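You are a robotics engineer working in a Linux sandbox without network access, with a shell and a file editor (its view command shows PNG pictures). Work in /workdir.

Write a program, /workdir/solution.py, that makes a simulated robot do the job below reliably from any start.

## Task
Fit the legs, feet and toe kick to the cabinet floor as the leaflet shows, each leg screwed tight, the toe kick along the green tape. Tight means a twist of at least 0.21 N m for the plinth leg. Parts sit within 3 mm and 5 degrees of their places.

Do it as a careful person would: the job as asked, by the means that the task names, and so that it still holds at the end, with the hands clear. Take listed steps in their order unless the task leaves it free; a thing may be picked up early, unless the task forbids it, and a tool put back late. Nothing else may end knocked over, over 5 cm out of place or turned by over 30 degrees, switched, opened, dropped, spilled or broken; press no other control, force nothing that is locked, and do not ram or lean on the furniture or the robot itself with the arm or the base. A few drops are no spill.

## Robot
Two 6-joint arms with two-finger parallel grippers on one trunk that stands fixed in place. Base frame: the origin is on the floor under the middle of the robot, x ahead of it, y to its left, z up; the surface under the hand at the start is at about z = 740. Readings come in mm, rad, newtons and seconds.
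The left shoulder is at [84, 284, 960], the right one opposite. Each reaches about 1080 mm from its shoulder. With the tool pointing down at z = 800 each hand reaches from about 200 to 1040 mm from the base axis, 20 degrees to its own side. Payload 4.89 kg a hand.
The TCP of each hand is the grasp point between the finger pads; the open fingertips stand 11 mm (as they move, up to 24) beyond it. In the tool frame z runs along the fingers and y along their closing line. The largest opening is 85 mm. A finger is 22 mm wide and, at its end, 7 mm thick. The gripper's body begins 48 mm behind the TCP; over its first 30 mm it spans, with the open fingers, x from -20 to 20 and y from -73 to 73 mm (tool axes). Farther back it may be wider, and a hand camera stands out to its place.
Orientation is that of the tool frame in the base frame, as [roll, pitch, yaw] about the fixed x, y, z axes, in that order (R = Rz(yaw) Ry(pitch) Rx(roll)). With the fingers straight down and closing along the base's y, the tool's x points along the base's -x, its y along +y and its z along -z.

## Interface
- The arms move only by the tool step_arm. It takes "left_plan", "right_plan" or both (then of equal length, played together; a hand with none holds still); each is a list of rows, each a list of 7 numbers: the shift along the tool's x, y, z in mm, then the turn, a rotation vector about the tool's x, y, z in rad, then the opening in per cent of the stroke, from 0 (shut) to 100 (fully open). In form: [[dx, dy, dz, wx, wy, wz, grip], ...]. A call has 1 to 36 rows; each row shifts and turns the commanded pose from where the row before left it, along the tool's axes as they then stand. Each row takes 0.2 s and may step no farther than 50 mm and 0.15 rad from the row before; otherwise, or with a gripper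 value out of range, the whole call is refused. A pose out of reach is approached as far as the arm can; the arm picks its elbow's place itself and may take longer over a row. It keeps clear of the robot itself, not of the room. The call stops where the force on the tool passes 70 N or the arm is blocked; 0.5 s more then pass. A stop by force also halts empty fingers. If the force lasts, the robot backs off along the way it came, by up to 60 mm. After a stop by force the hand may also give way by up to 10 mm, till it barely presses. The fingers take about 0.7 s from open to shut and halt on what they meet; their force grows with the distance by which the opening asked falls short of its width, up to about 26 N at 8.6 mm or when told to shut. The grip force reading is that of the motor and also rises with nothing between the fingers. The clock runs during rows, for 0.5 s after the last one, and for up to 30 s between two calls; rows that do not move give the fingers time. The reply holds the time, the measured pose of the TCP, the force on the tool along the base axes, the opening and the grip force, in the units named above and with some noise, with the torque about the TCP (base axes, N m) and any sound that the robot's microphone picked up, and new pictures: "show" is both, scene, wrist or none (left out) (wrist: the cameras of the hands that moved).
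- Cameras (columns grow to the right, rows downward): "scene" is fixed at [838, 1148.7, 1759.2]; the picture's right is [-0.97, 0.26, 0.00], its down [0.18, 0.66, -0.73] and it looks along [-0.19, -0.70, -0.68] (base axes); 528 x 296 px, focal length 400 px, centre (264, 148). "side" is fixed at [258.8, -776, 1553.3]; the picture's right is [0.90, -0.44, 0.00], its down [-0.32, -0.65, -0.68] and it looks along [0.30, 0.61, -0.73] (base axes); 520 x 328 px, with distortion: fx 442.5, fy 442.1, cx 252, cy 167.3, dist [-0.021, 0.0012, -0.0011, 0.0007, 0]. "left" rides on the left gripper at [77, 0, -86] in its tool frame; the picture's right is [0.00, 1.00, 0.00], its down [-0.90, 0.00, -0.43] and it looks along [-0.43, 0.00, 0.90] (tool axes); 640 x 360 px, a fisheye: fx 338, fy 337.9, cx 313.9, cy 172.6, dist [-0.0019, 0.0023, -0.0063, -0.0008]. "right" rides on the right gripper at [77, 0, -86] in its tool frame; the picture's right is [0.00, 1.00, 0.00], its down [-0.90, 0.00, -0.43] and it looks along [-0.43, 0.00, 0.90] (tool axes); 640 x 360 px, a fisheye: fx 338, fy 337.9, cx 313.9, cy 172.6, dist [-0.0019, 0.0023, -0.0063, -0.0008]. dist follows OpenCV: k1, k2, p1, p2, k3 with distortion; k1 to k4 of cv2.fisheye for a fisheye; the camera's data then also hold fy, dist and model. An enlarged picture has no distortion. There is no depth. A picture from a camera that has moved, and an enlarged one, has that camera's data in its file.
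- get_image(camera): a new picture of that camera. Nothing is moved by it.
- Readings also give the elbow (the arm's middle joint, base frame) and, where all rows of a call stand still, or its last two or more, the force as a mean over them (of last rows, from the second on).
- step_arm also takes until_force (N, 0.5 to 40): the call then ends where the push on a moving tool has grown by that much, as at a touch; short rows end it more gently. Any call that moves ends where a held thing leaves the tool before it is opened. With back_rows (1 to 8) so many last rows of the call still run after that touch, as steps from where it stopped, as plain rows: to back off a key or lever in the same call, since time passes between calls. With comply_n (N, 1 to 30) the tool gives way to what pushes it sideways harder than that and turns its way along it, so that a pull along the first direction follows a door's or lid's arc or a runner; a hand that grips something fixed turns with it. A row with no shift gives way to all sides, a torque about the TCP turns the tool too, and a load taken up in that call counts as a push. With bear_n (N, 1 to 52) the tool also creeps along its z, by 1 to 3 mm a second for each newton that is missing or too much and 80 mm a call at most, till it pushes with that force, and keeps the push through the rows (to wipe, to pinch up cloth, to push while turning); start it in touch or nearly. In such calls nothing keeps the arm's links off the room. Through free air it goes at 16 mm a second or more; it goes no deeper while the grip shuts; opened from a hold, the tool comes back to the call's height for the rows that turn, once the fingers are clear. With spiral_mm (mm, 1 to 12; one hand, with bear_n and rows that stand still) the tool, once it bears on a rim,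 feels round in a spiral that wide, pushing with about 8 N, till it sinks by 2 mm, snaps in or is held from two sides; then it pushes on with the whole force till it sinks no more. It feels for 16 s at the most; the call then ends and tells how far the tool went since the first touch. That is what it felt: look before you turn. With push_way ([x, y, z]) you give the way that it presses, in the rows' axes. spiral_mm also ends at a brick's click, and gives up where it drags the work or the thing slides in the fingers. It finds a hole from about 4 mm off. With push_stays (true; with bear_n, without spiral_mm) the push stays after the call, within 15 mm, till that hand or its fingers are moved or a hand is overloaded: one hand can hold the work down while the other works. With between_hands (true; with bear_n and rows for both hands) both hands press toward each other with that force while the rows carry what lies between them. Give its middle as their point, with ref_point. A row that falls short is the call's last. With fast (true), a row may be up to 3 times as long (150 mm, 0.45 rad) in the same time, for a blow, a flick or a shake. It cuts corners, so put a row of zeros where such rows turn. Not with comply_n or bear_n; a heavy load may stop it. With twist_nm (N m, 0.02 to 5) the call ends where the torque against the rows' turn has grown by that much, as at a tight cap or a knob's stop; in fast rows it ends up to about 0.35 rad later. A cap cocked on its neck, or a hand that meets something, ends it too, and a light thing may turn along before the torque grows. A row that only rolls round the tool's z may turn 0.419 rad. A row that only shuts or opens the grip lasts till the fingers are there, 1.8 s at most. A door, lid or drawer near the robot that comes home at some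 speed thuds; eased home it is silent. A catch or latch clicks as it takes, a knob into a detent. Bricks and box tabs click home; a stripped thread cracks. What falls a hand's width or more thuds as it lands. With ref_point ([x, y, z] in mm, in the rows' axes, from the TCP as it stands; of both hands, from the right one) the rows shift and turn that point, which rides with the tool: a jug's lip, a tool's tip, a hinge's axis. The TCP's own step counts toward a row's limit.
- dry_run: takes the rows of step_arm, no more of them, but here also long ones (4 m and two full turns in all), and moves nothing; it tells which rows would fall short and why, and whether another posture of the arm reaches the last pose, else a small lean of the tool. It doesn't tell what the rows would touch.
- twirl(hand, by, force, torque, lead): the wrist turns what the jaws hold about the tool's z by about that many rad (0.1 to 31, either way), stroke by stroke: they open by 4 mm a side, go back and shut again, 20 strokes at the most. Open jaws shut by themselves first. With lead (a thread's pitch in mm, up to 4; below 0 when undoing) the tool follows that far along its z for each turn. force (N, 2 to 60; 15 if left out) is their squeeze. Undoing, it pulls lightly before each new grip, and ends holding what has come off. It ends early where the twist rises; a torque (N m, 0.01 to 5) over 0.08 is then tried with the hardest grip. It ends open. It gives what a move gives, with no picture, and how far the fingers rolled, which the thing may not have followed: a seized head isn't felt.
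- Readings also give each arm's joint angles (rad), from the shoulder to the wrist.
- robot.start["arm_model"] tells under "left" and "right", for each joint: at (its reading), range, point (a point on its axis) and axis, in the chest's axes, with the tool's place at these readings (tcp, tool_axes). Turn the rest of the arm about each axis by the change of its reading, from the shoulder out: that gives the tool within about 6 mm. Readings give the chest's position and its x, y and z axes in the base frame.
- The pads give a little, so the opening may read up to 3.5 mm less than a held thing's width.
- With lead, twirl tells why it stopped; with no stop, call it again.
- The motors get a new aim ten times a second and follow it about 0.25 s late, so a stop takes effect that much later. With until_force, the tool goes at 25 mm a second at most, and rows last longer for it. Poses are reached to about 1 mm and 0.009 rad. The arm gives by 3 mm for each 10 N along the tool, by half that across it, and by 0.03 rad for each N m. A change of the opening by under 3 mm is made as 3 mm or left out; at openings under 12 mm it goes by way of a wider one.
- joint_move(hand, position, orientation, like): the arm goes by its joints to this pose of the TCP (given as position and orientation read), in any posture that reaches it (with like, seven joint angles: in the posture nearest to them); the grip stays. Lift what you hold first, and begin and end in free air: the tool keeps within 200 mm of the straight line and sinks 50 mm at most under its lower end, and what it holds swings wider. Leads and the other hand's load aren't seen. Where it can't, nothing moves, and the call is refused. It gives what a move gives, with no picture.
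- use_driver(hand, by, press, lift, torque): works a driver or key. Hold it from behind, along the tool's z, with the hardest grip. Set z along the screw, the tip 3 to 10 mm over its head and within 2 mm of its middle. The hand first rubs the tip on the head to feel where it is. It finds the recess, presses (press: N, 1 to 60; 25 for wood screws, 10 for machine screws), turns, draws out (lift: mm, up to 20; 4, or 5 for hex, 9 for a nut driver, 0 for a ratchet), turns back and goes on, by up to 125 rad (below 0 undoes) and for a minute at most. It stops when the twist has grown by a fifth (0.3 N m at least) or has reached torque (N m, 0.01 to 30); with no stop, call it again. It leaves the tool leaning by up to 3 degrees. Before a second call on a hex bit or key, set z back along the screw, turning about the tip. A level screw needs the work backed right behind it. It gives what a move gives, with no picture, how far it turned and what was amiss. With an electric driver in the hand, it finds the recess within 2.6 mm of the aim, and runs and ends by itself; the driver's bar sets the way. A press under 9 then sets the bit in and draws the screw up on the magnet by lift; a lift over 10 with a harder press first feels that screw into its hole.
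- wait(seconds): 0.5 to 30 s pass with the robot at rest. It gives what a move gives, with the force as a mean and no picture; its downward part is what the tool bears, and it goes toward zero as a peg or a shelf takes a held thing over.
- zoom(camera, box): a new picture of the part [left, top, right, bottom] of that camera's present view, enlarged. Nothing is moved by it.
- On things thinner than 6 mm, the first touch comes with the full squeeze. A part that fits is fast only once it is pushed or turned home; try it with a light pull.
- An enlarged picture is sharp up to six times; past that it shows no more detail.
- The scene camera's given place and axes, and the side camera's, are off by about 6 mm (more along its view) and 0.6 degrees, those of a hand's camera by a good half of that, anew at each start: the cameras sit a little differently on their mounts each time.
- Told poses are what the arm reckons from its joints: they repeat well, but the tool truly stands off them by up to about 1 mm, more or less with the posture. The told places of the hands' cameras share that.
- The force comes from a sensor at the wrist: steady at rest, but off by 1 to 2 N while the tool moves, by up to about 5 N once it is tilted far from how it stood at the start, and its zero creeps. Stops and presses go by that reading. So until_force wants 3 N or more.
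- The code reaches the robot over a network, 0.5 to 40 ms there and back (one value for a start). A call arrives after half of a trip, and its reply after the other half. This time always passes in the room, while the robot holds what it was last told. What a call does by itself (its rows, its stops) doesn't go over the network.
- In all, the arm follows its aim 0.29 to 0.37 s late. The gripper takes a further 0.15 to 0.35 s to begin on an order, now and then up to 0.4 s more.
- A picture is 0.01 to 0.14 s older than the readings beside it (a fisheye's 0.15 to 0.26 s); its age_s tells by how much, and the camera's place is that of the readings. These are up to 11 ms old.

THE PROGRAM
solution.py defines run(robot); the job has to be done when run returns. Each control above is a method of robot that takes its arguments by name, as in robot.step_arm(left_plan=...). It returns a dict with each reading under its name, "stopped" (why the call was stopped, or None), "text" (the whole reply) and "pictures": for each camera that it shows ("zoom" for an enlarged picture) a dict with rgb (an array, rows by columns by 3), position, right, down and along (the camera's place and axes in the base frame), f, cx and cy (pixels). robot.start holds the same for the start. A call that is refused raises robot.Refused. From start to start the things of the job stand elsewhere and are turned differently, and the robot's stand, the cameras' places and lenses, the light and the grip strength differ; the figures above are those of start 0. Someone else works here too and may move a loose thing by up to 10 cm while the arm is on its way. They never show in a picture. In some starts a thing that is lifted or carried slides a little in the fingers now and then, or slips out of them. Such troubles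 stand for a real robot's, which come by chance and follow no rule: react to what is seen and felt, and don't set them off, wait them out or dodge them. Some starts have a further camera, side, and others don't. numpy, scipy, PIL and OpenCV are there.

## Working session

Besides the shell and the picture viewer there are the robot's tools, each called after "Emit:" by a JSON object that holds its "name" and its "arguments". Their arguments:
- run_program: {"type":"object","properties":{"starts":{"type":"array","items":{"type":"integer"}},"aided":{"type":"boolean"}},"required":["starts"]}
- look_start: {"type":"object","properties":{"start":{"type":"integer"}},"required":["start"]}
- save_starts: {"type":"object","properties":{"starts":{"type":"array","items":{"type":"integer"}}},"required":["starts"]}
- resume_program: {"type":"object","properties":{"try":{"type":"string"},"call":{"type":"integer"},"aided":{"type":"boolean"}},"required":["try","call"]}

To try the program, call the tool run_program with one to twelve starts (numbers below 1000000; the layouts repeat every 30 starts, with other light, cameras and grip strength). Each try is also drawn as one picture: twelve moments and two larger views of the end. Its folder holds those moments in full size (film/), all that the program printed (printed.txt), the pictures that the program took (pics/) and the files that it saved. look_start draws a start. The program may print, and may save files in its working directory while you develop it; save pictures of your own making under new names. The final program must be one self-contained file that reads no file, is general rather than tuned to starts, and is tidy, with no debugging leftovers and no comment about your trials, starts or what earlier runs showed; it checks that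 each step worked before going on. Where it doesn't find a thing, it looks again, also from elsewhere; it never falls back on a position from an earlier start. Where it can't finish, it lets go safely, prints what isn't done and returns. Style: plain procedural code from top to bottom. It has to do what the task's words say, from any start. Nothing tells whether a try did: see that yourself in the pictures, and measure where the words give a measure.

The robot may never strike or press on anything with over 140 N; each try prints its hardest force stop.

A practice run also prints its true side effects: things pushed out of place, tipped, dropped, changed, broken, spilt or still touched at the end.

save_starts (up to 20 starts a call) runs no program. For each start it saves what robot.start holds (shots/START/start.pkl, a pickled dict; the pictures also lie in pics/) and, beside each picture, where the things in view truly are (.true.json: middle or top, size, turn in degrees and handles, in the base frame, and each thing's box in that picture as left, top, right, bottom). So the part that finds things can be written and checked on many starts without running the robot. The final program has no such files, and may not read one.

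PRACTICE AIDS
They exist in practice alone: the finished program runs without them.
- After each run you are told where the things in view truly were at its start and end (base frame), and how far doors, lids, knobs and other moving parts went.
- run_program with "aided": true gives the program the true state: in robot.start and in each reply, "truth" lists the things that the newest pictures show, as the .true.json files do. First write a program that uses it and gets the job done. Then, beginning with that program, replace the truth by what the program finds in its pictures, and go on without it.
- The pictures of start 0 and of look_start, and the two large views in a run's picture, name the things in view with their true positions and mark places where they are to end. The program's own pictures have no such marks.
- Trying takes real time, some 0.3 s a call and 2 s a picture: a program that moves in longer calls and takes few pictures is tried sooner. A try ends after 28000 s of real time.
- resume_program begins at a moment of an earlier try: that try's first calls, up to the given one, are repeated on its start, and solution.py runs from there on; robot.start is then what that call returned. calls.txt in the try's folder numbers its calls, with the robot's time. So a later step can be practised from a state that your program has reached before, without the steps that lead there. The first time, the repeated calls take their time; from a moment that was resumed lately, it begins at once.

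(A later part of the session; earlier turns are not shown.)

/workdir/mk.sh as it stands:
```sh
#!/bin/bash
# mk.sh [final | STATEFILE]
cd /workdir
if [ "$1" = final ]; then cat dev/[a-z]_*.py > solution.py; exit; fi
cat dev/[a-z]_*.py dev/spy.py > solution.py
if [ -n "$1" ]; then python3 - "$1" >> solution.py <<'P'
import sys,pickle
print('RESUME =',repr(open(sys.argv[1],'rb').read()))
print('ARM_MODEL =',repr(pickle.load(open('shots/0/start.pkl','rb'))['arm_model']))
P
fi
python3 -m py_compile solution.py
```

```bash
cd /workdir; ./mk.sh final; python3 -m py_compile solution.py; wc solution.py; python3 - <<'E'
import ast,re
src=open('solution.py').read(); t=ast.parse(src)
names=[n.name for n in t.body if isinstance(n,(ast.FunctionDef,ast.ClassDef))]+[x.id for n in t.body if isinstance(n,ast.Assign) for tg in n.targets for x in ast.walk(tg) if isinstance(x,ast.Name)]
used=[n.id for n in ast.walk(t) if isinstance(n,ast.Name) and isinstance(n.ctx,ast.Load)]
print('unused',[n for n in names if n not in used])
import builtins
for f in [n for n in t.body if isinstance(n,ast.FunctionDef)]:
    st={n.id for n in ast.walk(f) if isinstance(n,ast.Name) and isinstance(n.ctx,ast.Store)}|{a.arg for a in ast.walk(f) if isinstance(a,ast.arg)}|{n.name for n in ast.walk(f) if isinstance(n,(ast.FunctionDef,ast.ExceptHandler))}
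    ld={n.id for n in ast.walk(f) if isinstance(n,ast.Name) and isinstance(n.ctx,ast.Load)}
    und=ld-st-set(names)-set(dir(builtins))-{'np','cv2','math','itertools','functools','Rotation'}
    un=st-ld-{f.name,'_',None}
    if und or un: print(f.name,'undefined',und,'unused',un)
print([ (i+1,len(l)) for i,l in enumerate(src.split('\n')) if len(l)>125])
E
grep -n "#" solution.py | grep -v -- "-----" | cut -c1-170
```

```text
 1428  9168 70477 solution.py
unused ['run']
go undefined set() unused {'attempt'}
put_down undefined set() unused {'attempt'}
screw_tight undefined set() unused {'call'}
fit_part undefined set() unused {'step'}
[(378, 131), (531, 126), (689, 134), (883, 130), (919, 132), (1207, 128)]
17:now = {}        # the newest readings
18:arms = {}       # for each hand: link lengths, the opening asked for, what it holds, its calibration
19:things = []     # all that has been found on the table
20:setbacks = []   # what has gone wrong since the job last got further
90:CLEAR_OF_ITSELF = (-3, -3, 0, 0.4, 0.57, -3.1), (3, 3, 2.79, 4.3, 2.57, 3.1)   # least and greatest joint angles
317:STUDS = [(x, y) for x in (62.6, -61.4) for y in (-125, 125)]   # the tape runs along the floor's +x edge
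346:# The ways in which a thing comes to rest: its attitude, and the turn about the vertical after which it looks the same.
357:# Half turns that leave a thing's outline nearly as it is.
360:# How many there are of each, with its least and greatest brightness and redness against the table's.
365:# The ways to hold each part: its width between the pads, the frame whose z axis lies between them, the turns (degrees)
366:# of the closing line about that axis, the stretch of it where the pads can bear, the heights at which the tool's axis may
367:# cross it, and how far the fingertips may reach past that point.
377:# For each part, in the leaflet's order: the height of its place over the floor's top, how deep it slides in, and what onto.
380:THREAD = 5.0   # how far a leg sinks as it is screwed on
526:WORKTOP = (230, -790), (1150, 790)   # the stretch of table that the arms reach
527:PLAIN = 1.15   # a match that is better than this needs no second look
722:        held = np.vstack([held, held - (0, 0, 12)])   # it may sag in the fingers
822:    options, first = [], (heading or 0) + 0.35 * math.sin(2 * len(setbacks))   # after a setback, from elsewhere
918:    if kind in ('socket', 'hanger'):   # their rings match at any turn
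1039:MOST_LEAN = 78.0   # degrees
1040:TIPPED = turn(y=70 * DEG)   # from here a part that is let go falls upright
1097:    if kind == 'leg':   # seen end on, it wouldn't show how it sits in the fingers
1149:            poses = sorted(poses, key=lambda pose: 3 * pose[0, 2] - pose[0, 0])[:3]   # its top toward the robot
```

Emit:
{"name": "run_program", "arguments": {"starts": [314,315,316,317,328,333,341,350]}}

```text
start 314: the program ran to its end; ended at 1687 s after 516 calls; force stops 0; side effects: none; picture: runs/027_start314/film.png
truly, at the start (base frame, mm): leg socket middle [393.0, 204.0, 753.0], turned -49.0 degrees; glide foot middle [753.0, -56.0, 757.0], turned 146.0 degrees; leg socket middle [531.0, 399.0, 753.0], turned -89.0 degrees; glide foot middle [662.0, -475.0, 761.0], turned 29.0 degrees; leg socket middle [413.0, 351.0, 753.0], turned -146.0 degrees; glide foot middle [800.0, -447.0, 757.0], turned 41.0 degrees; leg socket middle [683.0, 474.0, 753.0], turned -131.0 degrees; glide foot middle [740.0, -208.0, 757.0], turned -157.0 degrees; toe kick hanger middle [352.0, -336.0, 748.0], turned -95.0 degrees; toe kick hanger middle [328.0, -164.0, 748.0], turned 79.0 degrees; toe kick board middle [686.0, -587.0, 790.0], turned -15.0 degrees; plinth leg middle [621.0, 337.0, 756.0], turned -124.0 degrees; plinth leg middle [753.0, 115.0, 756.0], turned 58.0 degrees; plinth leg middle [692.0, 188.0, 756.0], turned -4.0 degrees; plinth leg middle [830.0, 406.0, 756.0], turned 171.0 degrees
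truly, at the end (base frame, mm): leg socket middle [528.0, -155.0, 771.0], turned 90.0 degrees; glide foot middle [652.0, 95.0, 846.0], turned 175.0 degrees; leg socket middle [652.0, 95.0, 771.0], turned -90.0 degrees; glide foot middle [651.0, -155.0, 846.0], turned 116.0 degrees; leg socket middle [528.0, 95.0, 771.0], turned -90.0 degrees; glide foot middle [528.0, -155.0, 846.0], turned 102.0 degrees; leg socket middle [652.0, -155.0, 771.0], turned -90.0 degrees; glide foot middle [528.0, 95.0, 846.0], turned 160.0 degrees; toe kick hanger middle [663.0, -155.0, 793.0], turned -90.0 degrees; toe kick hanger middle [663.0, 94.0, 793.0], turned -90.0 degrees; toe kick board middle [696.0, -31.0, 808.0], turned -90.0 degrees; plinth leg middle [652.0, 95.0, 806.0], turned 97.0 degrees; plinth leg middle [528.0, -155.0, 806.0], turned -62.0 degrees; plinth leg middle [652.0, -155.0, 806.0], turned 93.0 degrees; plinth leg middle [528.0, 95.0, 806.0], turned -86.0 degrees
All parts are fitted, and the legs are tight.

start 315: the program ran to its end; ended at 1879 s after 594 calls; force stops 0; side effects: none; picture: runs/027_start315/film.png
truly, at the start (base frame, mm): leg socket middle [363.0, 65.0, 753.0], turned 154.0 degrees; glide foot middle [470.0, -434.0, 757.0], turned -166.0 degrees; leg socket middle [691.0, 345.0, 753.0], turned -158.0 degrees; glide foot middle [768.0, -265.0, 757.0], turned -174.0 degrees; leg socket middle [879.0, 182.0, 753.0], turned 90.0 degrees; glide foot middle [905.0, -483.0, 757.0], turned 3.0 degrees; leg socket middle [552.0, 190.0, 753.0], turned -58.0 degrees; glide foot middle [737.0, -163.0, 757.0], turned 175.0 degrees; toe kick hanger middle [562.0, -431.0, 748.0], turned 67.0 degrees; toe kick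 hanger middle [504.0, -670.0, 748.0], turned -116.0 degrees; toe kick board middle [640.0, -561.0, 794.0], turned 180.0 degrees; plinth leg middle [381.0, 242.0, 756.0], turned 15.0 degrees; plinth leg middle [579.0, 348.0, 756.0], turned -177.0 degrees; plinth leg middle [749.0, -62.0, 756.0], turned -115.0 degrees; plinth leg middle [835.0, 368.0, 756.0], turned -149.0 degrees
truly, at the end (base frame, mm): leg socket middle [529.0, -255.0, 771.0], turned -90.0 degrees; glide foot middle [528.0, -5.0, 846.0], turned -176.0 degrees; leg socket middle [652.0, -5.0, 771.0], turned 90.0 degrees; glide foot middle [528.0, -255.0, 846.0], turned -67.0 degrees; leg socket middle [528.0, -5.0, 771.0], turned 90.0 degrees; glide foot middle [652.0, -5.0, 846.0], turned -89.0 degrees; leg socket middle [652.0, -255.0, 771.0], turned -90.0 degrees; glide foot middle [652.0, -255.0, 846.0], turned 102.0 degrees; toe kick hanger middle [663.0, -4.0, 793.0], turned -90.0 degrees; toe kick hanger middle [663.0, -254.0, 793.0], turned -90.0 degrees; toe kick board middle [696.0, -129.0, 808.0], turned -90.0 degrees; plinth leg middle [528.0, -5.0, 806.0], turned 64.0 degrees; plinth leg middle [652.0, -5.0, 806.0], turned 91.0 degrees; plinth leg middle [528.0, -255.0, 806.0], turned 90.0 degrees; plinth leg middle [652.0, -255.0, 806.0], turned 87.0 degrees
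Setback: the socket has been moved.
Setback: a socket was not where it had been.
Setback: the right arm falls short of its aim.
Setback: the right arm falls short of its aim.
Setback: the right arm falls short of its aim.
Setback: the right arm falls short of its aim.
All parts are fitted, and the legs are tight.

start 316: the program ran to its end; ended at 1624 s after 488 calls; force stops 0; side effects: none; picture: runs/027_start316/film.png
truly, at the start (base frame, mm): leg socket middle [479.0, 357.0, 753.0], turned 69.0 degrees; glide foot middle [939.0, -348.0, 757.0], turned -59.0 degrees; leg socket middle [782.0, 457.0, 753.0], turned -41.0 degrees; glide foot middle [456.0, -225.0, 757.0], turned 37.0 degrees; leg socket middle [760.0, 22.0, 753.0], turned 108.0 degrees; glide foot middle [842.0, -351.0, 757.0], turned -106.0 degrees; leg socket middle [416.0, 226.0, 753.0], turned 80.0 degrees; glide foot middle [770.0, -140.0, 757.0], turned 168.0 degrees; toe kick hanger middle [587.0, -346.0, 748.0], turned -44.0 degrees; toe kick hanger middle [418.0, -351.0, 748.0], turned 107.0 degrees; toe kick board middle [680.0, -565.0, 790.0], turned -176.0 degrees; plinth leg middle [904.0, 264.0, 756.0], turned 75.0 degrees; plinth leg middle [640.0, 437.0, 756.0], turned 64.0 degrees; plinth leg middle [794.0, 190.0, 756.0], turned -6.0 degrees; plinth leg middle [493.0, 443.0, 756.0], turned 124.0 degrees; cabinet leg leaflet middle [953.0, -19.0, 873.0], turned -91.0 degrees
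truly, at the end (base frame, mm): leg socket middle [652.0, -155.0, 771.0], turned -90.0 degrees; glide foot middle [652.0, 95.0, 846.0], turned 171.0 degrees; leg socket middle [652.0, 94.0, 771.0], turned -91.0 degrees; glide foot middle [652.0, -155.0, 846.0], turned 130.0 degrees; leg socket middle [528.0, -155.0, 771.0], turned 91.0 degrees; glide foot middle [528.0, 95.0, 846.0], turned 57.0 degrees; leg socket middle [528.0, 95.0, 771.0], turned 91.0 degrees; glide foot middle [528.0, -155.0, 846.0], turned 131.0 degrees; toe kick hanger middle [663.0, 95.0, 793.0], turned -89.0 degrees; toe kick hanger middle [663.0, -156.0, 793.0], turned -89.0 degrees; toe kick board middle [696.0, -30.0, 808.0], turned -90.0 degrees; plinth leg middle [652.0, 95.0, 806.0], turned 84.0 degrees; plinth leg middle [528.0, -155.0, 806.0], turned 103.0 degrees; plinth leg middle [528.0, 95.0, 806.0], turned -75.0 degrees; plinth leg middle [652.0, -155.0, 806.0], turned 41.0 degrees
All parts are fitted, and the legs are tight.

start 317: the program ran to its end; ended at 1735 s after 534 calls; force stops 0; side effects: none; picture: runs/027_start317/film.png
truly, at the start (base frame, mm): leg socket middle [620.0, 168.0, 753.0], turned 147.0 degrees; glide foot middle [556.0, -284.0, 757.0], turned -69.0 degrees; leg socket middle [705.0, 247.0, 753.0], turned 90.0 degrees; glide foot middle [760.0, -430.0, 763.0], turned -90.0 degrees; leg socket middle [605.0, 368.0, 753.0], turned -67.0 degrees; glide foot middle [626.0, -610.0, 757.0], turned -29.0 degrees; leg socket middle [816.0, 400.0, 753.0], turned -176.0 degrees; glide foot middle [836.0, -194.0, 757.0], turned -151.0 degrees; toe kick hanger middle [667.0, -354.0, 748.0], turned 120.0 degrees; toe kick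 hanger middle [668.0, -444.0, 748.0], turned 102.0 degrees; toe kick board middle [740.0, -511.0, 794.0], turned 180.0 degrees; plinth leg middle [888.0, -91.0, 756.0], turned 37.0 degrees; plinth leg middle [980.0, 302.0, 756.0], turned 146.0 degrees; plinth leg middle [899.0, 64.0, 756.0], turned 12.0 degrees; plinth leg middle [929.0, 180.0, 756.0], turned -89.0 degrees
truly, at the end (base frame, mm): leg socket middle [752.0, -205.0, 771.0], turned -90.0 degrees; glide foot middle [628.0, -205.0, 846.0], turned -52.0 degrees; leg socket middle [752.0, 45.0, 771.0], turned -90.0 degrees; glide foot middle [628.0, 45.0, 846.0], turned 70.0 degrees; leg socket middle [628.0, 45.0, 771.0], turned 90.0 degrees; glide foot middle [752.0, -205.0, 846.0], turned -159.0 degrees; leg socket middle [629.0, -205.0, 771.0], turned 90.0 degrees; glide foot middle [752.0, 45.0, 846.0], turned 136.0 degrees; toe kick hanger middle [762.0, -205.0, 793.0], turned -90.0 degrees; toe kick hanger middle [763.0, 45.0, 793.0], turned -90.0 degrees; toe kick board middle [795.0, -80.0, 808.0], turned -90.0 degrees; plinth leg middle [752.0, -205.0, 806.0], turned 87.0 degrees; plinth leg middle [752.0, 45.0, 806.0], turned 96.0 degrees; plinth leg middle [628.0, -205.0, 806.0], turned 116.0 degrees; plinth leg middle [628.0, 45.0, 806.0], turned 126.0 degrees
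All parts are fitted, and the legs are tight.

start 328: the program ran to its end; ended at 1685 s after 509 calls; force stops 0; side effects: none; picture: runs/027_start328/film.png
truly, at the start (base frame, mm): leg socket middle [740.0, 552.0, 753.0], turned 92.0 degrees; glide foot middle [577.0, -470.0, 757.0], turned -93.0 degrees; leg socket middle [549.0, 466.0, 753.0], turned -54.0 degrees; glide foot middle [574.0, -167.0, 757.0], turned -94.0 degrees; leg socket middle [553.0, 346.0, 753.0], turned -67.0 degrees; glide foot middle [825.0, -233.0, 757.0], turned 107.0 degrees; leg socket middle [950.0, 420.0, 753.0], turned -169.0 degrees; glide foot middle [722.0, -448.0, 757.0], turned -19.0 degrees; toe kick hanger middle [357.0, -134.0, 748.0], turned 96.0 degrees; toe kick hanger middle [513.0, -271.0, 748.0], turned 159.0 degrees; toe kick board middle [640.0, -361.0, 794.0], turned 180.0 degrees; plinth leg middle [447.0, 333.0, 756.0], turned -157.0 degrees; plinth leg middle [632.0, 583.0, 756.0], turned -130.0 degrees; plinth leg middle [436.0, 429.0, 756.0], turned 49.0 degrees; plinth leg middle [748.0, 212.0, 756.0], turned -115.0 degrees
truly, at the end (base frame, mm): leg socket middle [652.0, 195.0, 771.0], turned -90.0 degrees; glide foot middle [527.0, 195.0, 846.0], turned -170.0 degrees; leg socket middle [652.0, -55.0, 771.0], turned 89.0 degrees; glide foot middle [652.0, 195.0, 846.0], turned 17.0 degrees; leg socket middle [528.0, 195.0, 771.0], turned 89.0 degrees; glide foot middle [528.0, -55.0, 846.0], turned -90.0 degrees; leg socket middle [528.0, -55.0, 771.0], turned -90.0 degrees; glide foot middle [652.0, -55.0, 846.0], turned -156.0 degrees; toe kick hanger middle [663.0, 195.0, 793.0], turned -91.0 degrees;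 toe kick hanger middle [662.0, -55.0, 793.0], turned -91.0 degrees; toe kick board middle [696.0, 69.0, 808.0], turned -90.0 degrees; plinth leg middle [652.0, -55.0, 806.0], turned 90.0 degrees; plinth leg middle [528.0, -55.0, 806.0], turned 78.0 degrees; plinth leg middle [652.0, 195.0, 806.0], turned 99.0 degrees; plinth leg middle [528.0, 195.0, 806.0], turned -170.0 degrees
All parts are fitted, and the legs are tight.

start 333: the program ran to its end; ended at 1775 s after 550 calls; force stops 0; side effects: none; picture: runs/027_start333/film.png
truly, at the start (base frame, mm): leg socket middle [861.0, 176.0, 753.0], turned -5.0 degrees; glide foot middle [541.0, -86.0, 757.0], turned -140.0 degrees; leg socket middle [499.0, 367.0, 753.0], turned 87.0 degrees; glide foot middle [934.0, -281.0, 757.0], turned 88.0 degrees; leg socket middle [717.0, 310.0, 753.0], turned -85.0 degrees; glide foot middle [836.0, -23.0, 757.0], turned -20.0 degrees; leg socket middle [606.0, 506.0, 753.0], turned 33.0 degrees; glide foot middle [849.0, -150.0, 757.0], turned 149.0 degrees; toe kick hanger middle [667.0, -326.0, 748.0], turned 121.0 degrees; toe kick hanger middle [531.0, -220.0, 748.0], turned 71.0 degrees; toe kick board middle [740.0, -411.0, 794.0], turned 180.0 degrees; plinth leg middle [1053.0, 303.0, 756.0], turned -115.0 degrees; plinth leg middle [606.0, 325.0, 756.0], turned 0.0 degrees; plinth leg middle [606.0, 236.0, 756.0], turned 13.0 degrees; plinth leg middle [850.0, 87.0, 756.0], turned -26.0 degrees
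truly, at the end (base frame, mm): leg socket middle [752.0, 145.0, 771.0], turned -90.0 degrees; glide foot middle [752.0, -105.0, 846.0], turned -167.0 degrees; leg socket middle [629.0, -105.0, 771.0], turned -90.0 degrees; glide foot middle [628.0, -105.0, 846.0], turned 161.0 degrees; leg socket middle [752.0, -105.0, 771.0], turned -90.0 degrees; glide foot middle [752.0, 145.0, 846.0], turned -93.0 degrees; leg socket middle [629.0, 145.0, 771.0], turned -90.0 degrees; glide foot middle [628.0, 145.0, 846.0], turned -21.0 degrees; toe kick hanger middle [762.0, 145.0, 793.0], turned -90.0 degrees; toe kick hanger middle [762.0, -105.0, 793.0], turned -89.0 degrees; toe kick board middle [796.0, 21.0, 808.0], turned -90.0 degrees; plinth leg middle [628.0, 145.0, 806.0], turned 95.0 degrees; plinth leg middle [752.0, -105.0, 806.0], turned 94.0 degrees; plinth leg middle [628.0, -105.0, 806.0], turned 67.0 degrees; plinth leg middle [752.0, 145.0, 806.0], turned 100.0 degrees
All parts are fitted, and the legs are tight.

start 341: the program ran to its end; ended at 1132 s after 314 calls; force stops 0; side effects: none; picture: runs/027_start341/film.png
truly, at the start (base frame, mm): leg socket middle [538.0, 339.0, 753.0], turned 22.0 degrees; glide foot middle [939.0, -247.0, 757.0], turned 17.0 degrees; leg socket middle [558.0, 433.0, 753.0], turned 165.0 degrees; glide foot middle [369.0, -172.0, 757.0], turned -90.0 degrees; leg socket middle [599.0, 225.0, 753.0], turned -80.0 degrees; glide foot middle [739.0, -13.0, 757.0], turned -147.0 degrees; leg socket middle [334.0, 36.0, 753.0], turned 39.0 degrees; glide foot middle [748.0, -161.0, 757.0], turned 140.0 degrees; toe kick hanger middle [861.0, -352.0, 748.0], turned 2.0 degrees; toe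 kick hanger middle [556.0, -597.0, 748.0], turned -62.0 degrees; toe kick board middle [570.0, -429.0, 790.0], turned -180.0 degrees; plinth leg middle [802.0, 57.0, 756.0], turned 96.0 degrees; plinth leg middle [843.0, 348.0, 756.0], turned 103.0 degrees; plinth leg middle [658.0, 475.0, 756.0], turned -76.0 degrees; plinth leg middle [772.0, 191.0, 756.0], turned 8.0 degrees
truly, at the end (base frame, mm): leg socket middle [528.0, 95.0, 771.0], turned 91.0 degrees; glide foot middle [939.0, -247.0, 757.0], turned 17.0 degrees; leg socket middle [529.0, -155.0, 771.0], turned 90.0 degrees; glide foot middle [369.0, -172.0, 757.0], turned -90.0 degrees; leg socket middle [652.0, 95.0, 771.0], turned -90.0 degrees; glide foot middle [739.0, -13.0, 757.0], turned -147.0 degrees; leg socket middle [652.0, -155.0, 771.0], turned 90.0 degrees; glide foot middle [748.0, -161.0, 757.0], turned 140.0 degrees; toe kick hanger middle [861.0, -352.0, 748.0], turned 2.0 degrees; toe kick hanger middle [556.0, -597.0, 748.0], turned -62.0 degrees; toe kick board middle [570.0, -429.0, 790.0], turned -180.0 degrees; plinth leg middle [652.0, 95.0, 806.0], turned -161.0 degrees; plinth leg middle [528.0, -155.0, 806.0], turned 118.0 degrees; plinth leg middle [652.0, -155.0, 806.0], turned 87.0 degrees; plinth leg middle [528.0, 95.0, 811.0], turned -174.0 degrees; cabinet leg leaflet middle [952.0, 19.0, 873.0], turned -89.0 degrees
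Setback: the socket has been moved.
Setback: a socket was not where it had been.
Setback: the right arm finds no free way.
Setback: the right arm finds no free way.
Setback: the right arm finds no free way.
Setback: the right arm finds no free way.
Setback: the right arm finds no free way.
Setback: the right arm finds no free way.
Setback: the right arm finds no free way.
Setback: the right arm finds no free way.
Setback: the right arm finds no free way.
Setback: the right arm finds no free way.
Setback: the right arm finds no free way.
Setback: the right arm finds no free way.
The hands could not be parked: the right arm finds no free way.
Not fitted: 1 x leg, 2 x hanger, 1 x board, 4 x foot

start 350: the program ran to its end; ended at 2512 s after 797 calls; force stops 0; side effects: none; picture: runs/027_start350/film.png
truly, at the start (base frame, mm): leg socket middle [550.0, 532.0, 753.0], turned -135.0 degrees; glide foot middle [543.0, -55.0, 757.0], turned -111.0 degrees; leg socket middle [448.0, 392.0, 753.0], turned 174.0 degrees; glide foot middle [954.0, -253.0, 757.0], turned -135.0 degrees; leg socket middle [705.0, 320.0, 753.0], turned -87.0 degrees; glide foot middle [884.0, 60.0, 757.0], turned 15.0 degrees; leg socket middle [678.0, 454.0, 753.0], turned -27.0 degrees; glide foot middle [665.0, -218.0, 757.0], turned -169.0 degrees; toe kick hanger middle [875.0, -78.0, 748.0], turned 12.0 degrees; toe kick hanger middle [466.0, -203.0, 748.0], turned -42.0 degrees; toe kick board middle [687.0, -423.0, 790.0], turned 154.0 degrees; plinth leg middle [497.0, 306.0, 756.0], turned -94.0 degrees; plinth leg middle [616.0, 344.0, 756.0], turned 34.0 degrees; plinth leg middle [880.0, 239.0, 756.0], turned -159.0 degrees; plinth leg middle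 [792.0, 540.0, 756.0], turned -159.0 degrees
truly, at the end (base frame, mm): leg socket middle [628.0, -55.0, 771.0], turned 90.0 degrees; glide foot middle [628.0, 194.0, 846.0], turned -64.0 degrees; leg socket middle [752.0, 195.0, 771.0], turned -90.0 degrees; glide foot middle [752.0, 195.0, 846.0], turned -157.0 degrees; leg socket middle [752.0, -56.0, 771.0], turned -89.0 degrees; glide foot middle [752.0, -55.0, 846.0], turned -168.0 degrees; leg socket middle [628.0, 195.0, 771.0], turned -90.0 degrees; glide foot middle [628.0, -55.0, 846.0], turned -179.0 degrees; toe kick hanger middle [762.0, 195.0, 793.0], turned -90.0 degrees; toe kick hanger middle [764.0, -55.0, 793.0], turned -88.0 degrees; toe kick board middle [797.0, 70.0, 808.0], turned -90.0 degrees; plinth leg middle [752.0, -55.0, 806.0], turned 94.0 degrees; plinth leg middle [628.0, -55.0, 806.0], turned 88.0 degrees; plinth leg middle [628.0, 195.0, 806.0], turned 46.0 degrees; plinth leg middle [752.0, 195.0, 806.0], turned 142.0 degrees
Setback: the socket has been moved.
Setback: stopped in row 6 (left hand): the held thing left the tool; the commanded pose is now the measured one.
Setback: a socket was not where it had been.
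Setback: stopped in row 5 (right hand): the held thing left the tool; the commanded pose is now the measured one.
Setback: a hanger was not where it had been.
Setback: stopped in row 7 (right hand): the held thing left the tool; the commanded pose is now the measured one.
Setback: a hanger was not where it had been.
Setback: stopped in row 9 (right hand): the held thing left the tool; the commanded pose is now the measured one.
Setback: a foot was not where it had been.
All parts are fitted, and the legs are tight.
```

```bash
cd /workdir && ls && ls runs | tail -20 && cat dev/b_kin.py && cat dev/g_move.py
```

```text
__pycache__
dev
lg.sh
mk.sh
pics
runs
shots
solution.py
start0
stress.sh
sum.sh
t.sh
tmp
022_start145
023_start145
024_start146
024_start147
024_start148
024_start149
024_start182
024_start186
024_start189
024_start192
025_start192
026_start192
027_start314
027_start315
027_start316
027_start317
027_start328
027_start333
027_start341
027_start350

# ---------------------------------------------------------------- the arms

CLEAR_OF_ITSELF = (-3, -3, 0, 0.4, 0.57, -3.1), (3, 3, 2.79, 4.3, 2.57, 3.1)   # least and greatest joint angles


def note(reply):
    now.update(reply)
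    return reply


def tool_pose(hand):
    pose = shift(*now[hand + '_position'] + arms[hand]['correction'])
    pose[:3, :3] = Rotation.from_euler('xyz', now[hand + '_orientation']).as_matrix()
    return pose


def learn_arm(hand):
    model = now['arm_model'][hand]
    point, axis = np.array(model['point']), np.array(model['axis'])
    side, along = axis[1], np.array(model['tool_axes'][2])
    wrist = point[6] + along * ((point[5] - point[6]) @ along)
    arms[hand] = dict(
        base=point[0] + now['chest position'], upper=norm(np.cross(point[3] - point[1], side)),
        fore=norm(np.cross(point[4] - point[3], side)), knuckle=norm(np.cross(wrist - point[4], side)),
        tool=(model['tcp'] - wrist) @ along, offset=(wrist - point[0]) @ side,
        upper_offset=(point[1] - point[0]) @ side, fore_offset=(point[4] - point[0]) @ side,
        limits=np.array(model['range'])[[0, 1, 3, 4, 5, 6]].T.clip(*CLEAR_OF_ITSELF),
        opening=85.0, load=None, mount=np.eye(4), correction=np.zeros(3))


def solve_arm(hand, pose, spare=0.1):
    """Joint angles, and the corners of the arm from wrist to shoulder; None if the pose is out of reach."""
    arm = arms[hand]
    along = pose[:3, 2]
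    wrist = pose[:3, 3] - arm['tool'] * along
    dx, dy = wrist[:2] - arm['base'][:2]
    if math.hypot(dx, dy) < 120 + 900 * spare:
        return None
    swing = math.atan2(dy, dx) - math.asin(arm['offset'] / math.hypot(dx, dy))
    out = np.array([math.cos(swing), math.sin(swing), 0])
    side = np.array([-out[1], out[0], 0])
    up = np.array([0, 0, 1.0])
    pitch = math.atan2(-along @ out, -along[2])
    lean = math.asin(min(max(along @ side, -1), 1))
    link = out * math.cos(pitch) - up * math.sin(pitch)
    roll = math.atan2(pose[:3, 1] @ -link, pose[:3, 0] @ -link)
    joint = wrist - arm['knuckle'] * link
    far, high = (joint - arm['base']) @ out, joint[2] - arm['base'][2]
    upper, fore = arm['upper'], arm['fore']
    cosine = (far ** 2 + high ** 2 - upper ** 2 - fore ** 2) / (2 * upper * fore)
    bend = math.acos(min(max(cosine, -1), 1))
    shoulder = math.atan2(far, high) - math.atan2(fore * math.sin(bend), upper + fore * math.cos(bend))
    angles = np.array([swing, shoulder, bend, shoulder + bend - pitch, math.pi / 2 + lean, roll])
    room = np.minimum(angles - arm['limits'][0], arm['limits'][1] - angles).min()
    if spare > 0 and (room < spare or bend < 3.5 * spare):
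        return None
    elbow = arm['base'] + upper * (out * math.sin(shoulder) + up * math.cos(shoulder))
    offsets = 0, 0, arm['fore_offset'] - arm['offset'], arm['fore_offset'], arm['upper_offset'], arm['upper_offset']
    return angles, np.array([wrist, joint, joint, elbow, elbow, arm['base']]) + np.outer(offsets, side)


def way(hand, start, end, step=45.0, turn_step=0.13):
    """Poses along a straight line; the tool turns the way round that the wrist's joints allow."""
    first, last = solve_arm(hand, start, 0)[0], solve_arm(hand, end, 0)[0]

    def between(part):
        swing, shoulder, bend, nod, lean, roll = first + (last - first) * part
        pose = turn(z=swing) @ turn(y=shoulder + bend - nod) @ turn(x=lean - math.pi / 2) @ turn(z=roll) @ DOWN
        pose[:3, 3] = start[:3, 3] + (end[:3, 3] - start[:3, 3]) * part
        return pose

    turning = 8 * max(norm(turn_between(between(k / 8), between((k + 1) / 8))) for k in range(8))
    count = max(1, math.ceil(norm(end[:3, 3] - start[:3, 3]) / step), math.ceil(turning / turn_step))
    return [between((k + 1) / count) for k in range(count)]


def follow(robot, hand, poses, **options):
    """Runs through the poses; the reply tells if the arm was stopped."""
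    for first in range(0, len(poses), 36):
        rows, before = [], tool_pose(hand)
        for pose in poses[first:first + 36]:
            step = [*(inverse(before) @ pose)[:3, 3], *turn_between(before, pose), arms[hand]['opening'] / 0.85]
            rows.append([round(float(value), 5) for value in step])
            before = pose
        reply = note(robot.step_arm(**{hand + '_plan': rows}, **options))
        if reply['stopped']:
            break
    return reply


# ---------------------------------------------------------------- moving clear of things

def lattice(x, y, z, pitch, radius):
    axes = [np.linspace(low, high, math.ceil(abs(high - low) / pitch) + 1) for low, high in (x, y, z)]
    return [(a, b, c, radius) for a, b, c in itertools.product(*axes) if a in x or b in y or c in z]


@functools.lru_cache(None)
def hand_balls(opening):
    """Fingers, knuckles, body and camera as balls (x, y, z, radius) in the tool frame."""
    inner, tip, wide = opening / 2, finger_tip(opening), 62 + 0.15 * opening
    finger = np.array(lattice((-11, 11), (inner, inner + 7.5), (tip - 4, tip), 4, 0)
                      + lattice((-11, 11), (inner, inner + 7.5), (tip - 38, tip - 9), 7.5, 0)
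                      + lattice((-8, 8), (inner + 13.5, inner + 13.5), (tip - 39, tip - 7), 6, 0.5)
                      + lattice((-16, 16), (inner + 4, inner + 31), (tip - 60, tip - 44), 11, 2)
                      + [(x, y, z, 6.5) for x in (-12, 0, 12) for y, z in np.linspace((12.7, -77), (inner + 7.7, tip - 44), 12)[:-1]])
    body = (lattice((-19, 19), (-wide, wide), (-100, -51), 17, 3) + lattice((62, 98), (-15, 15), (-121, -87), 18, 5)
            + lattice((-55, -30), (-15, 15), (-125, -88), 19, 5) + [(0, 0, z, 47) for z in range(-130, -230, -30)])
    return np.vstack([finger, finger * (1, -1, 1, 1), body])


def arm_balls(joints):
    return np.vstack([np.linspace(joints[0], joints[1], 3), np.linspace(joints[1], joints[2], 3),
                      np.linspace(joints[2], joints[3], 7), np.linspace(joints[4], joints[5], 7)])


def other_hand(hand):
    return HANDS[hand == 'left']


def parking(hand):
    base = arms[hand]['base']
    return shift(base[0] + 280, 1.6 * base[1], TABLE + 340) @ DOWN


def is_parked(hand):
    return norm(tool_pose(hand)[:3, 3] - parking(hand)[:3, 3]) < 20


def clearance(hand, pose, opening, others, load=None, spare=0.1):
    """The least room that hand, arm and load have at this pose; far below 0 if it is out of reach."""
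    solved = solve_arm(hand, pose, spare)
    if solved is None:
        return -100.0
    balls, links = hand_balls(round(opening)), arm_balls(solved[1])
    points, radii = np.vstack([carry(pose, balls[:, :3]), links]), np.append(balls[:, 3], np.full(len(links), 66))
    if load:
        held = carry(pose @ inverse(load['grip']), SHAPES[load['kind']]['edges'][::3, :3])
        held = np.vstack([held, held - (0, 0, 12)])   # it may sag in the fingers
        points, radii = np.vstack([points, held]), np.append(radii, np.zeros(len(held)))
    idle = other_hand(hand)
    waiting = tool_pose(idle) if arms[idle]['load'] else parking(idle)
    joints = solve_arm(idle, waiting, 0)[1]
    beside = np.vstack([arm_balls(joints), np.linspace(joints[0], carry(waiting, (0, 0, -40)), 4)])
    apart = (norm(np.vstack([points[::12], links])[:, None] - beside).min(1) - np.append(radii[::12], [66] * len(links)))
    return gap(points, radii, others, min(30, (points[:, 2] - radii).min() - TABLE, apart.min() - 105))


def go(robot, hand, pose, step=45.0, rest=0, exact=False):
    """Moves straight to the pose through free air and rests there for some rows."""
    for attempt in range(3):
        reply = follow(robot, hand, way(hand, tool_pose(hand), pose, step) + [pose] * max(rest, exact))
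        if reply['stopped']:
            raise Trouble(reply['stopped'])
        short = norm(tool_pose(hand)[:3, 3] - pose[:3, 3]) + 40 * norm(turn_between(tool_pose(hand), pose))
        if short < (0.9 if exact else 7):
            return
    if short > 4:
        raise Trouble(f'the {hand} arm falls short of its aim')


def within_reach(hand, pose):
    """The pose, drawn toward the arm's base as far as need be; None if that doesn't help."""
    inward = arms[hand]['base'][:2] - pose[:2, 3]
    nearer = (shift(*inward * far / norm(inward)) @ pose for far in range(0, 200, 20))
    return next((one for one in nearer if solve_arm(hand, one, 0.05)), None)


def routes(hand, start, goal):
    """Lists of stops on the way to the goal: straight there, or up, across and down, if need be with a detour."""
    yield [goal]
    base = arms[hand]['base']
    sidesteps = (0, 0), (-25, 0), (25, 0), (0, -25), (0, 25)
    for aside, detour, rise in itertools.product(sidesteps, (False, True), (0, 30, 60, 100, 150, 220, -80)):
        height = max(start[2, 3], goal[2, 3]) + rise
        up, over = (within_reach(hand, shift(z=max(height - end[2, 3], 0)) @ end) for end in (shift(*aside) @ start, goal))
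        if up is not None and over is not None:
            yield [up] + [shift(base[0] + 450, 0.6 * base[1], height) @ DOWN] * detour + [over, goal]


def travel(robot, hand, goal, rest=1):
    """Takes the first route to the goal that keeps clear of all things, and rests there for some rows."""
    start, load, opening = tool_pose(hand), arms[hand]['load'], now[hand + '_gripper_width']
    tight = [(end, clearance(hand, end, opening, all_but(load), load, 0) - 3) for end in (start, goal)]

    def free(pose, margin):
        need = min(margin, *(room + 0.1 * norm(pose[:2, 3] - end[:2, 3]) for end, room in tight))
        return clearance(hand, pose, opening, all_but(load), load, 0.02) > need

    for margin, stops in itertools.product((18, 2), routes(hand, start, goal)):
        path = [start]
        for stop in stops:
            if not np.allclose(path[-1], stop):
                path += way(hand, path[-1], stop, 16 if load else 22, 0.065)
        if all(free(pose, margin) for pose in path[1:]):
            reply = follow(robot, hand, path[2:-1:2] + [goal] * (1 + rest))
            if reply['stopped']:
                raise Trouble(reply['stopped'])
            if norm(tool_pose(hand)[:3, 3] - goal[:3, 3]) > 8:
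                go(robot, hand, goal, rest=rest)
            return
    raise Trouble(f'the {hand} arm finds no free way')


def park(robot, hand):
    """Takes an empty hand out of the other's way."""
    if not arms[hand]['load'] and not is_parked(hand):
        travel(robot, hand, parking(hand))


def set_fingers(robot, hand, opening):
    arms[hand]['opening'] = opening
    note(robot.step_arm(**{hand + '_plan': [[0, 0, 0, 0, 0, 0, opening / 0.85]]}))
    return now[hand + '_gripper_width']


# ---------------------------------------------------------------- looking

def snap(robot, hand, points, margin=0.0):
    """An enlarged picture of these points from where the hand stands."""
    lens = robot.start['pictures'][hand]
    seen = carry(inverse(tool_pose(hand) @ CAMERA), points)
    aside = norm(seen[:, :2]).clip(1e-6)
    pixels = seen[:, :2] * (lens['f'] * np.arctan2(aside, seen[:, 2]) / aside)[:, None] + (lens['cx'], lens['cy'])
    size = np.array(lens['rgb'].shape[1::-1])
    low, high = pixels.min(0).clip(0, size), pixels.max(0).clip(0, size)
    half = np.clip((high - low).max() / 2 + margin * lens['f'] / norm(seen).mean(), 55, 0.46 * size[1])
    centre = ((low + high) / 2).clip(half, size - half)
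    picture = robot.zoom(camera=hand, box=[*map(float, centre - half), *map(float, centre + half)])['pictures']['zoom']
    tool = tool_pose(hand)
    axes = np.array([picture['right'], picture['down'], picture['along']]).T
    tool[:3, :3] = Rotation.from_matrix(axes @ CAMERA[:3, :3].T).as_matrix()
    return develop(picture, hand, tool, now[hand + '_gripper_width'])


def viewpoint(hand, points, away, lean=0, heading=None, ignore=None):
    """A free pose from which the camera sees the points, near the lean (degrees from above) and heading asked for."""
    target, roll = (points.min(0) + points.max(0)) / 2, solve_arm(hand, tool_pose(hand), 0)[0][5]
    options, first = [], (heading or 0) + 0.35 * math.sin(2 * len(setbacks))   # after a setback, from elsewhere
    for yaw, tip, more in itertools.product(np.arange(0, 360, 20) * DEG, (0, -12, 12, 25, 38), (0, 70)):
        pose = turn(z=first + yaw) @ turn(y=(25.47 - lean - tip) * DEG) @ DOWN
        pose[:3, 3] = target - carry(pose @ CAMERA, (0, 0, away + more))
        solved = solve_arm(hand, pose)
        if solved:
            turning = abs(solved[0][5] - roll) if heading is None else 5 * abs(wrap(yaw))
            options.append((turning + 0.15 * abs(tip) + 0.03 * more + 0.05 * max(solved[1][0, 0] - 800, 0), pose))
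    tall = [thing for thing in all_but(ignore) if corners(thing['kind'], thing['pose'])[:, 2].max() > TABLE + 70]
    best, least = None, np.inf
    for cost, pose in sorted(options, key=lambda option: option[0]):
        if cost < least and clearance(hand, pose, 85, things) > 25:
            rays = carry(pose @ CAMERA, (0, 0, 0)) - points[::max(1, len(points) // 12)]
            cost += sum(gap(carry(pose @ CAMERA, (0, 0, 0)) - np.linspace(0.2, 0.95, 30)[:, None] * ray, 0, tall, 5) < 3
                        for ray in rays)
            if cost < least:
                best, least = pose, cost
    if best is None:
        raise Trouble(f'the {hand} camera finds no place to look from')
    return best


def look(robot, hand, points, away, margin, **wishes):
    park(robot, other_hand(hand))
    travel(robot, hand, viewpoint(hand, np.array(points), away, **wishes), rest=4)
    if arms[hand]['opening'] < 85:
        set_fingers(robot, hand, 85)
    return snap(robot, hand, points, margin)


def survey(robot, hand, lean=0):
    """Overlapping pictures of this hand's half of the table."""
    side = np.sign(arms[hand]['base'][1])
    spots = [(x, y) for x, order in ((420, 1), (660, -1), (900, 1)) for y in (110, 340, 570)[::order]]
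    return [look(robot, hand, [(x, side * y, TABLE)], 440, 300, lean=lean) for x, y in spots]


def floor_guesses(views):
    """Where the floor may lie, from the green tape."""
    origin, size = np.array([200, -800]), (500, 800)
    total = 0
    for view in views:
        red, green, blue = np.log(view['image'] + 0.2).transpose(2, 0, 1)
        total = total + rectify(view, np.dstack([2 * green - red - blue, 0 * red + 1]) * view['free'][..., None],
                                origin, 2, size, FLOOR_TOP)
    green = cv2.GaussianBlur(total[..., 0] / np.maximum(total[..., 1], 1), (0, 0), 1)
    tape = (green > (np.median(green) + np.percentile(green, 99.8)) / 2).astype(np.uint8)
    contour = max(cv2.findContours(tape, cv2.RETR_EXTERNAL, cv2.CHAIN_APPROX_NONE)[0], key=cv2.contourArea)
    centre, (wide, long), angle = cv2.minAreaRect(contour)
    return [shift(*origin + 2 * np.array(centre), TABLE) @ turn(z=(angle + 90 * (wide > long) + flip) * DEG)
            @ shift(-113, aside) for flip in (0, 180) for aside in range(-24, 25, 8)]


def settle_floor(views, poses):
    return best_fit(views, 'floor', poses, (9, 9, 0.01, 0.01, 0.01, 3), (8, 5, 3))[0]


def calibrate_on_floor(robot, hand, floor, views):
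    """Looks at the floor from several sides, and corrects this arm's camera and readings to agree with it."""
    for extra in (0, 25):
        for heading, lean, away in ((140, 5, 400), (70, 42, 380), (0, 45, 380), (-70, 42, 380), (-140, 5, 400)):
            views.append(look(robot, hand, corners('floor', floor['pose']), away, 15, lean=lean, heading=(heading + extra) * DEG))
        first = settle_floor(views[-5:], [floor['pose'] @ shift(x, y) for x in (-6, 0, 6) for y in (-8, 0, 8)])
        pose, share = calibrate(hand, views, first)
        if share > 0.5:
            floor['pose'] = floor.setdefault('seat', shift(z=TABLE - pose[2, 3]) @ pose)
            arms[hand]['correction'] = floor['pose'][:3, 3] - pose[:3, 3]
            for view in views:
                view['tool'] = shift(*arms[hand]['correction']) @ view['tool']
            return
        arms[hand]['mount'] = np.eye(4)
    raise Trouble(f'the {hand} camera could not be calibrated on the cabinet floor')
```

```bash
cd /workdir && cat runs/027_start341/printed.txt | head -40; tail -30 runs/027_start341/calls.txt | cut -c1-400
```

```text
Setback: the socket has been moved.
Setback: a socket was not where it had been.
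Setback: the right arm finds no free way.
Setback: the right arm finds no free way.
Setback: the right arm finds no free way.
Setback: the right arm finds no free way.
Setback: the right arm finds no free way.
Setback: the right arm finds no free way.
Setback: the right arm finds no free way.
Setback: the right arm finds no free way.
Setback: the right arm finds no free way.
Setback: the right arm finds no free way.
Setback: the right arm finds no free way.
Setback: the right arm finds no free way.
The hands could not be parked: the right arm finds no free way.
Not fitted: 1 x leg, 2 x hanger, 1 x board, 4 x foot
285 1063.6 s twirl
286 1064.9 s step_arm
287 1066.5 s step_arm
288 1070.0 s step_arm
289 1071.4 s step_arm
290 1071.4 s zoom
291 1075.7 s step_arm
292 1075.7 s zoom
293 1082.3 s step_arm
294 1082.3 s zoom
295 1088.9 s step_arm
296 1088.9 s zoom
297 1095.0 s step_arm
298 1096.4 s step_arm
299 1103.6 s step_arm
300 1103.6 s zoom
301 1106.4 s step_arm
302 1107.5 s step_arm
303 1108.5 s step_arm
304 1109.5 s step_arm
305 1111.0 s step_arm
306 1112.8 s step_arm
307 1120.9 s step_arm
308 1121.9 s step_arm
309 1121.9 s zoom
310 1124.0 s step_arm
311 1125.1 s step_arm
312 1128.7 s step_arm
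313 1130.0 s step_arm
314 1131.6 s step_arm
```

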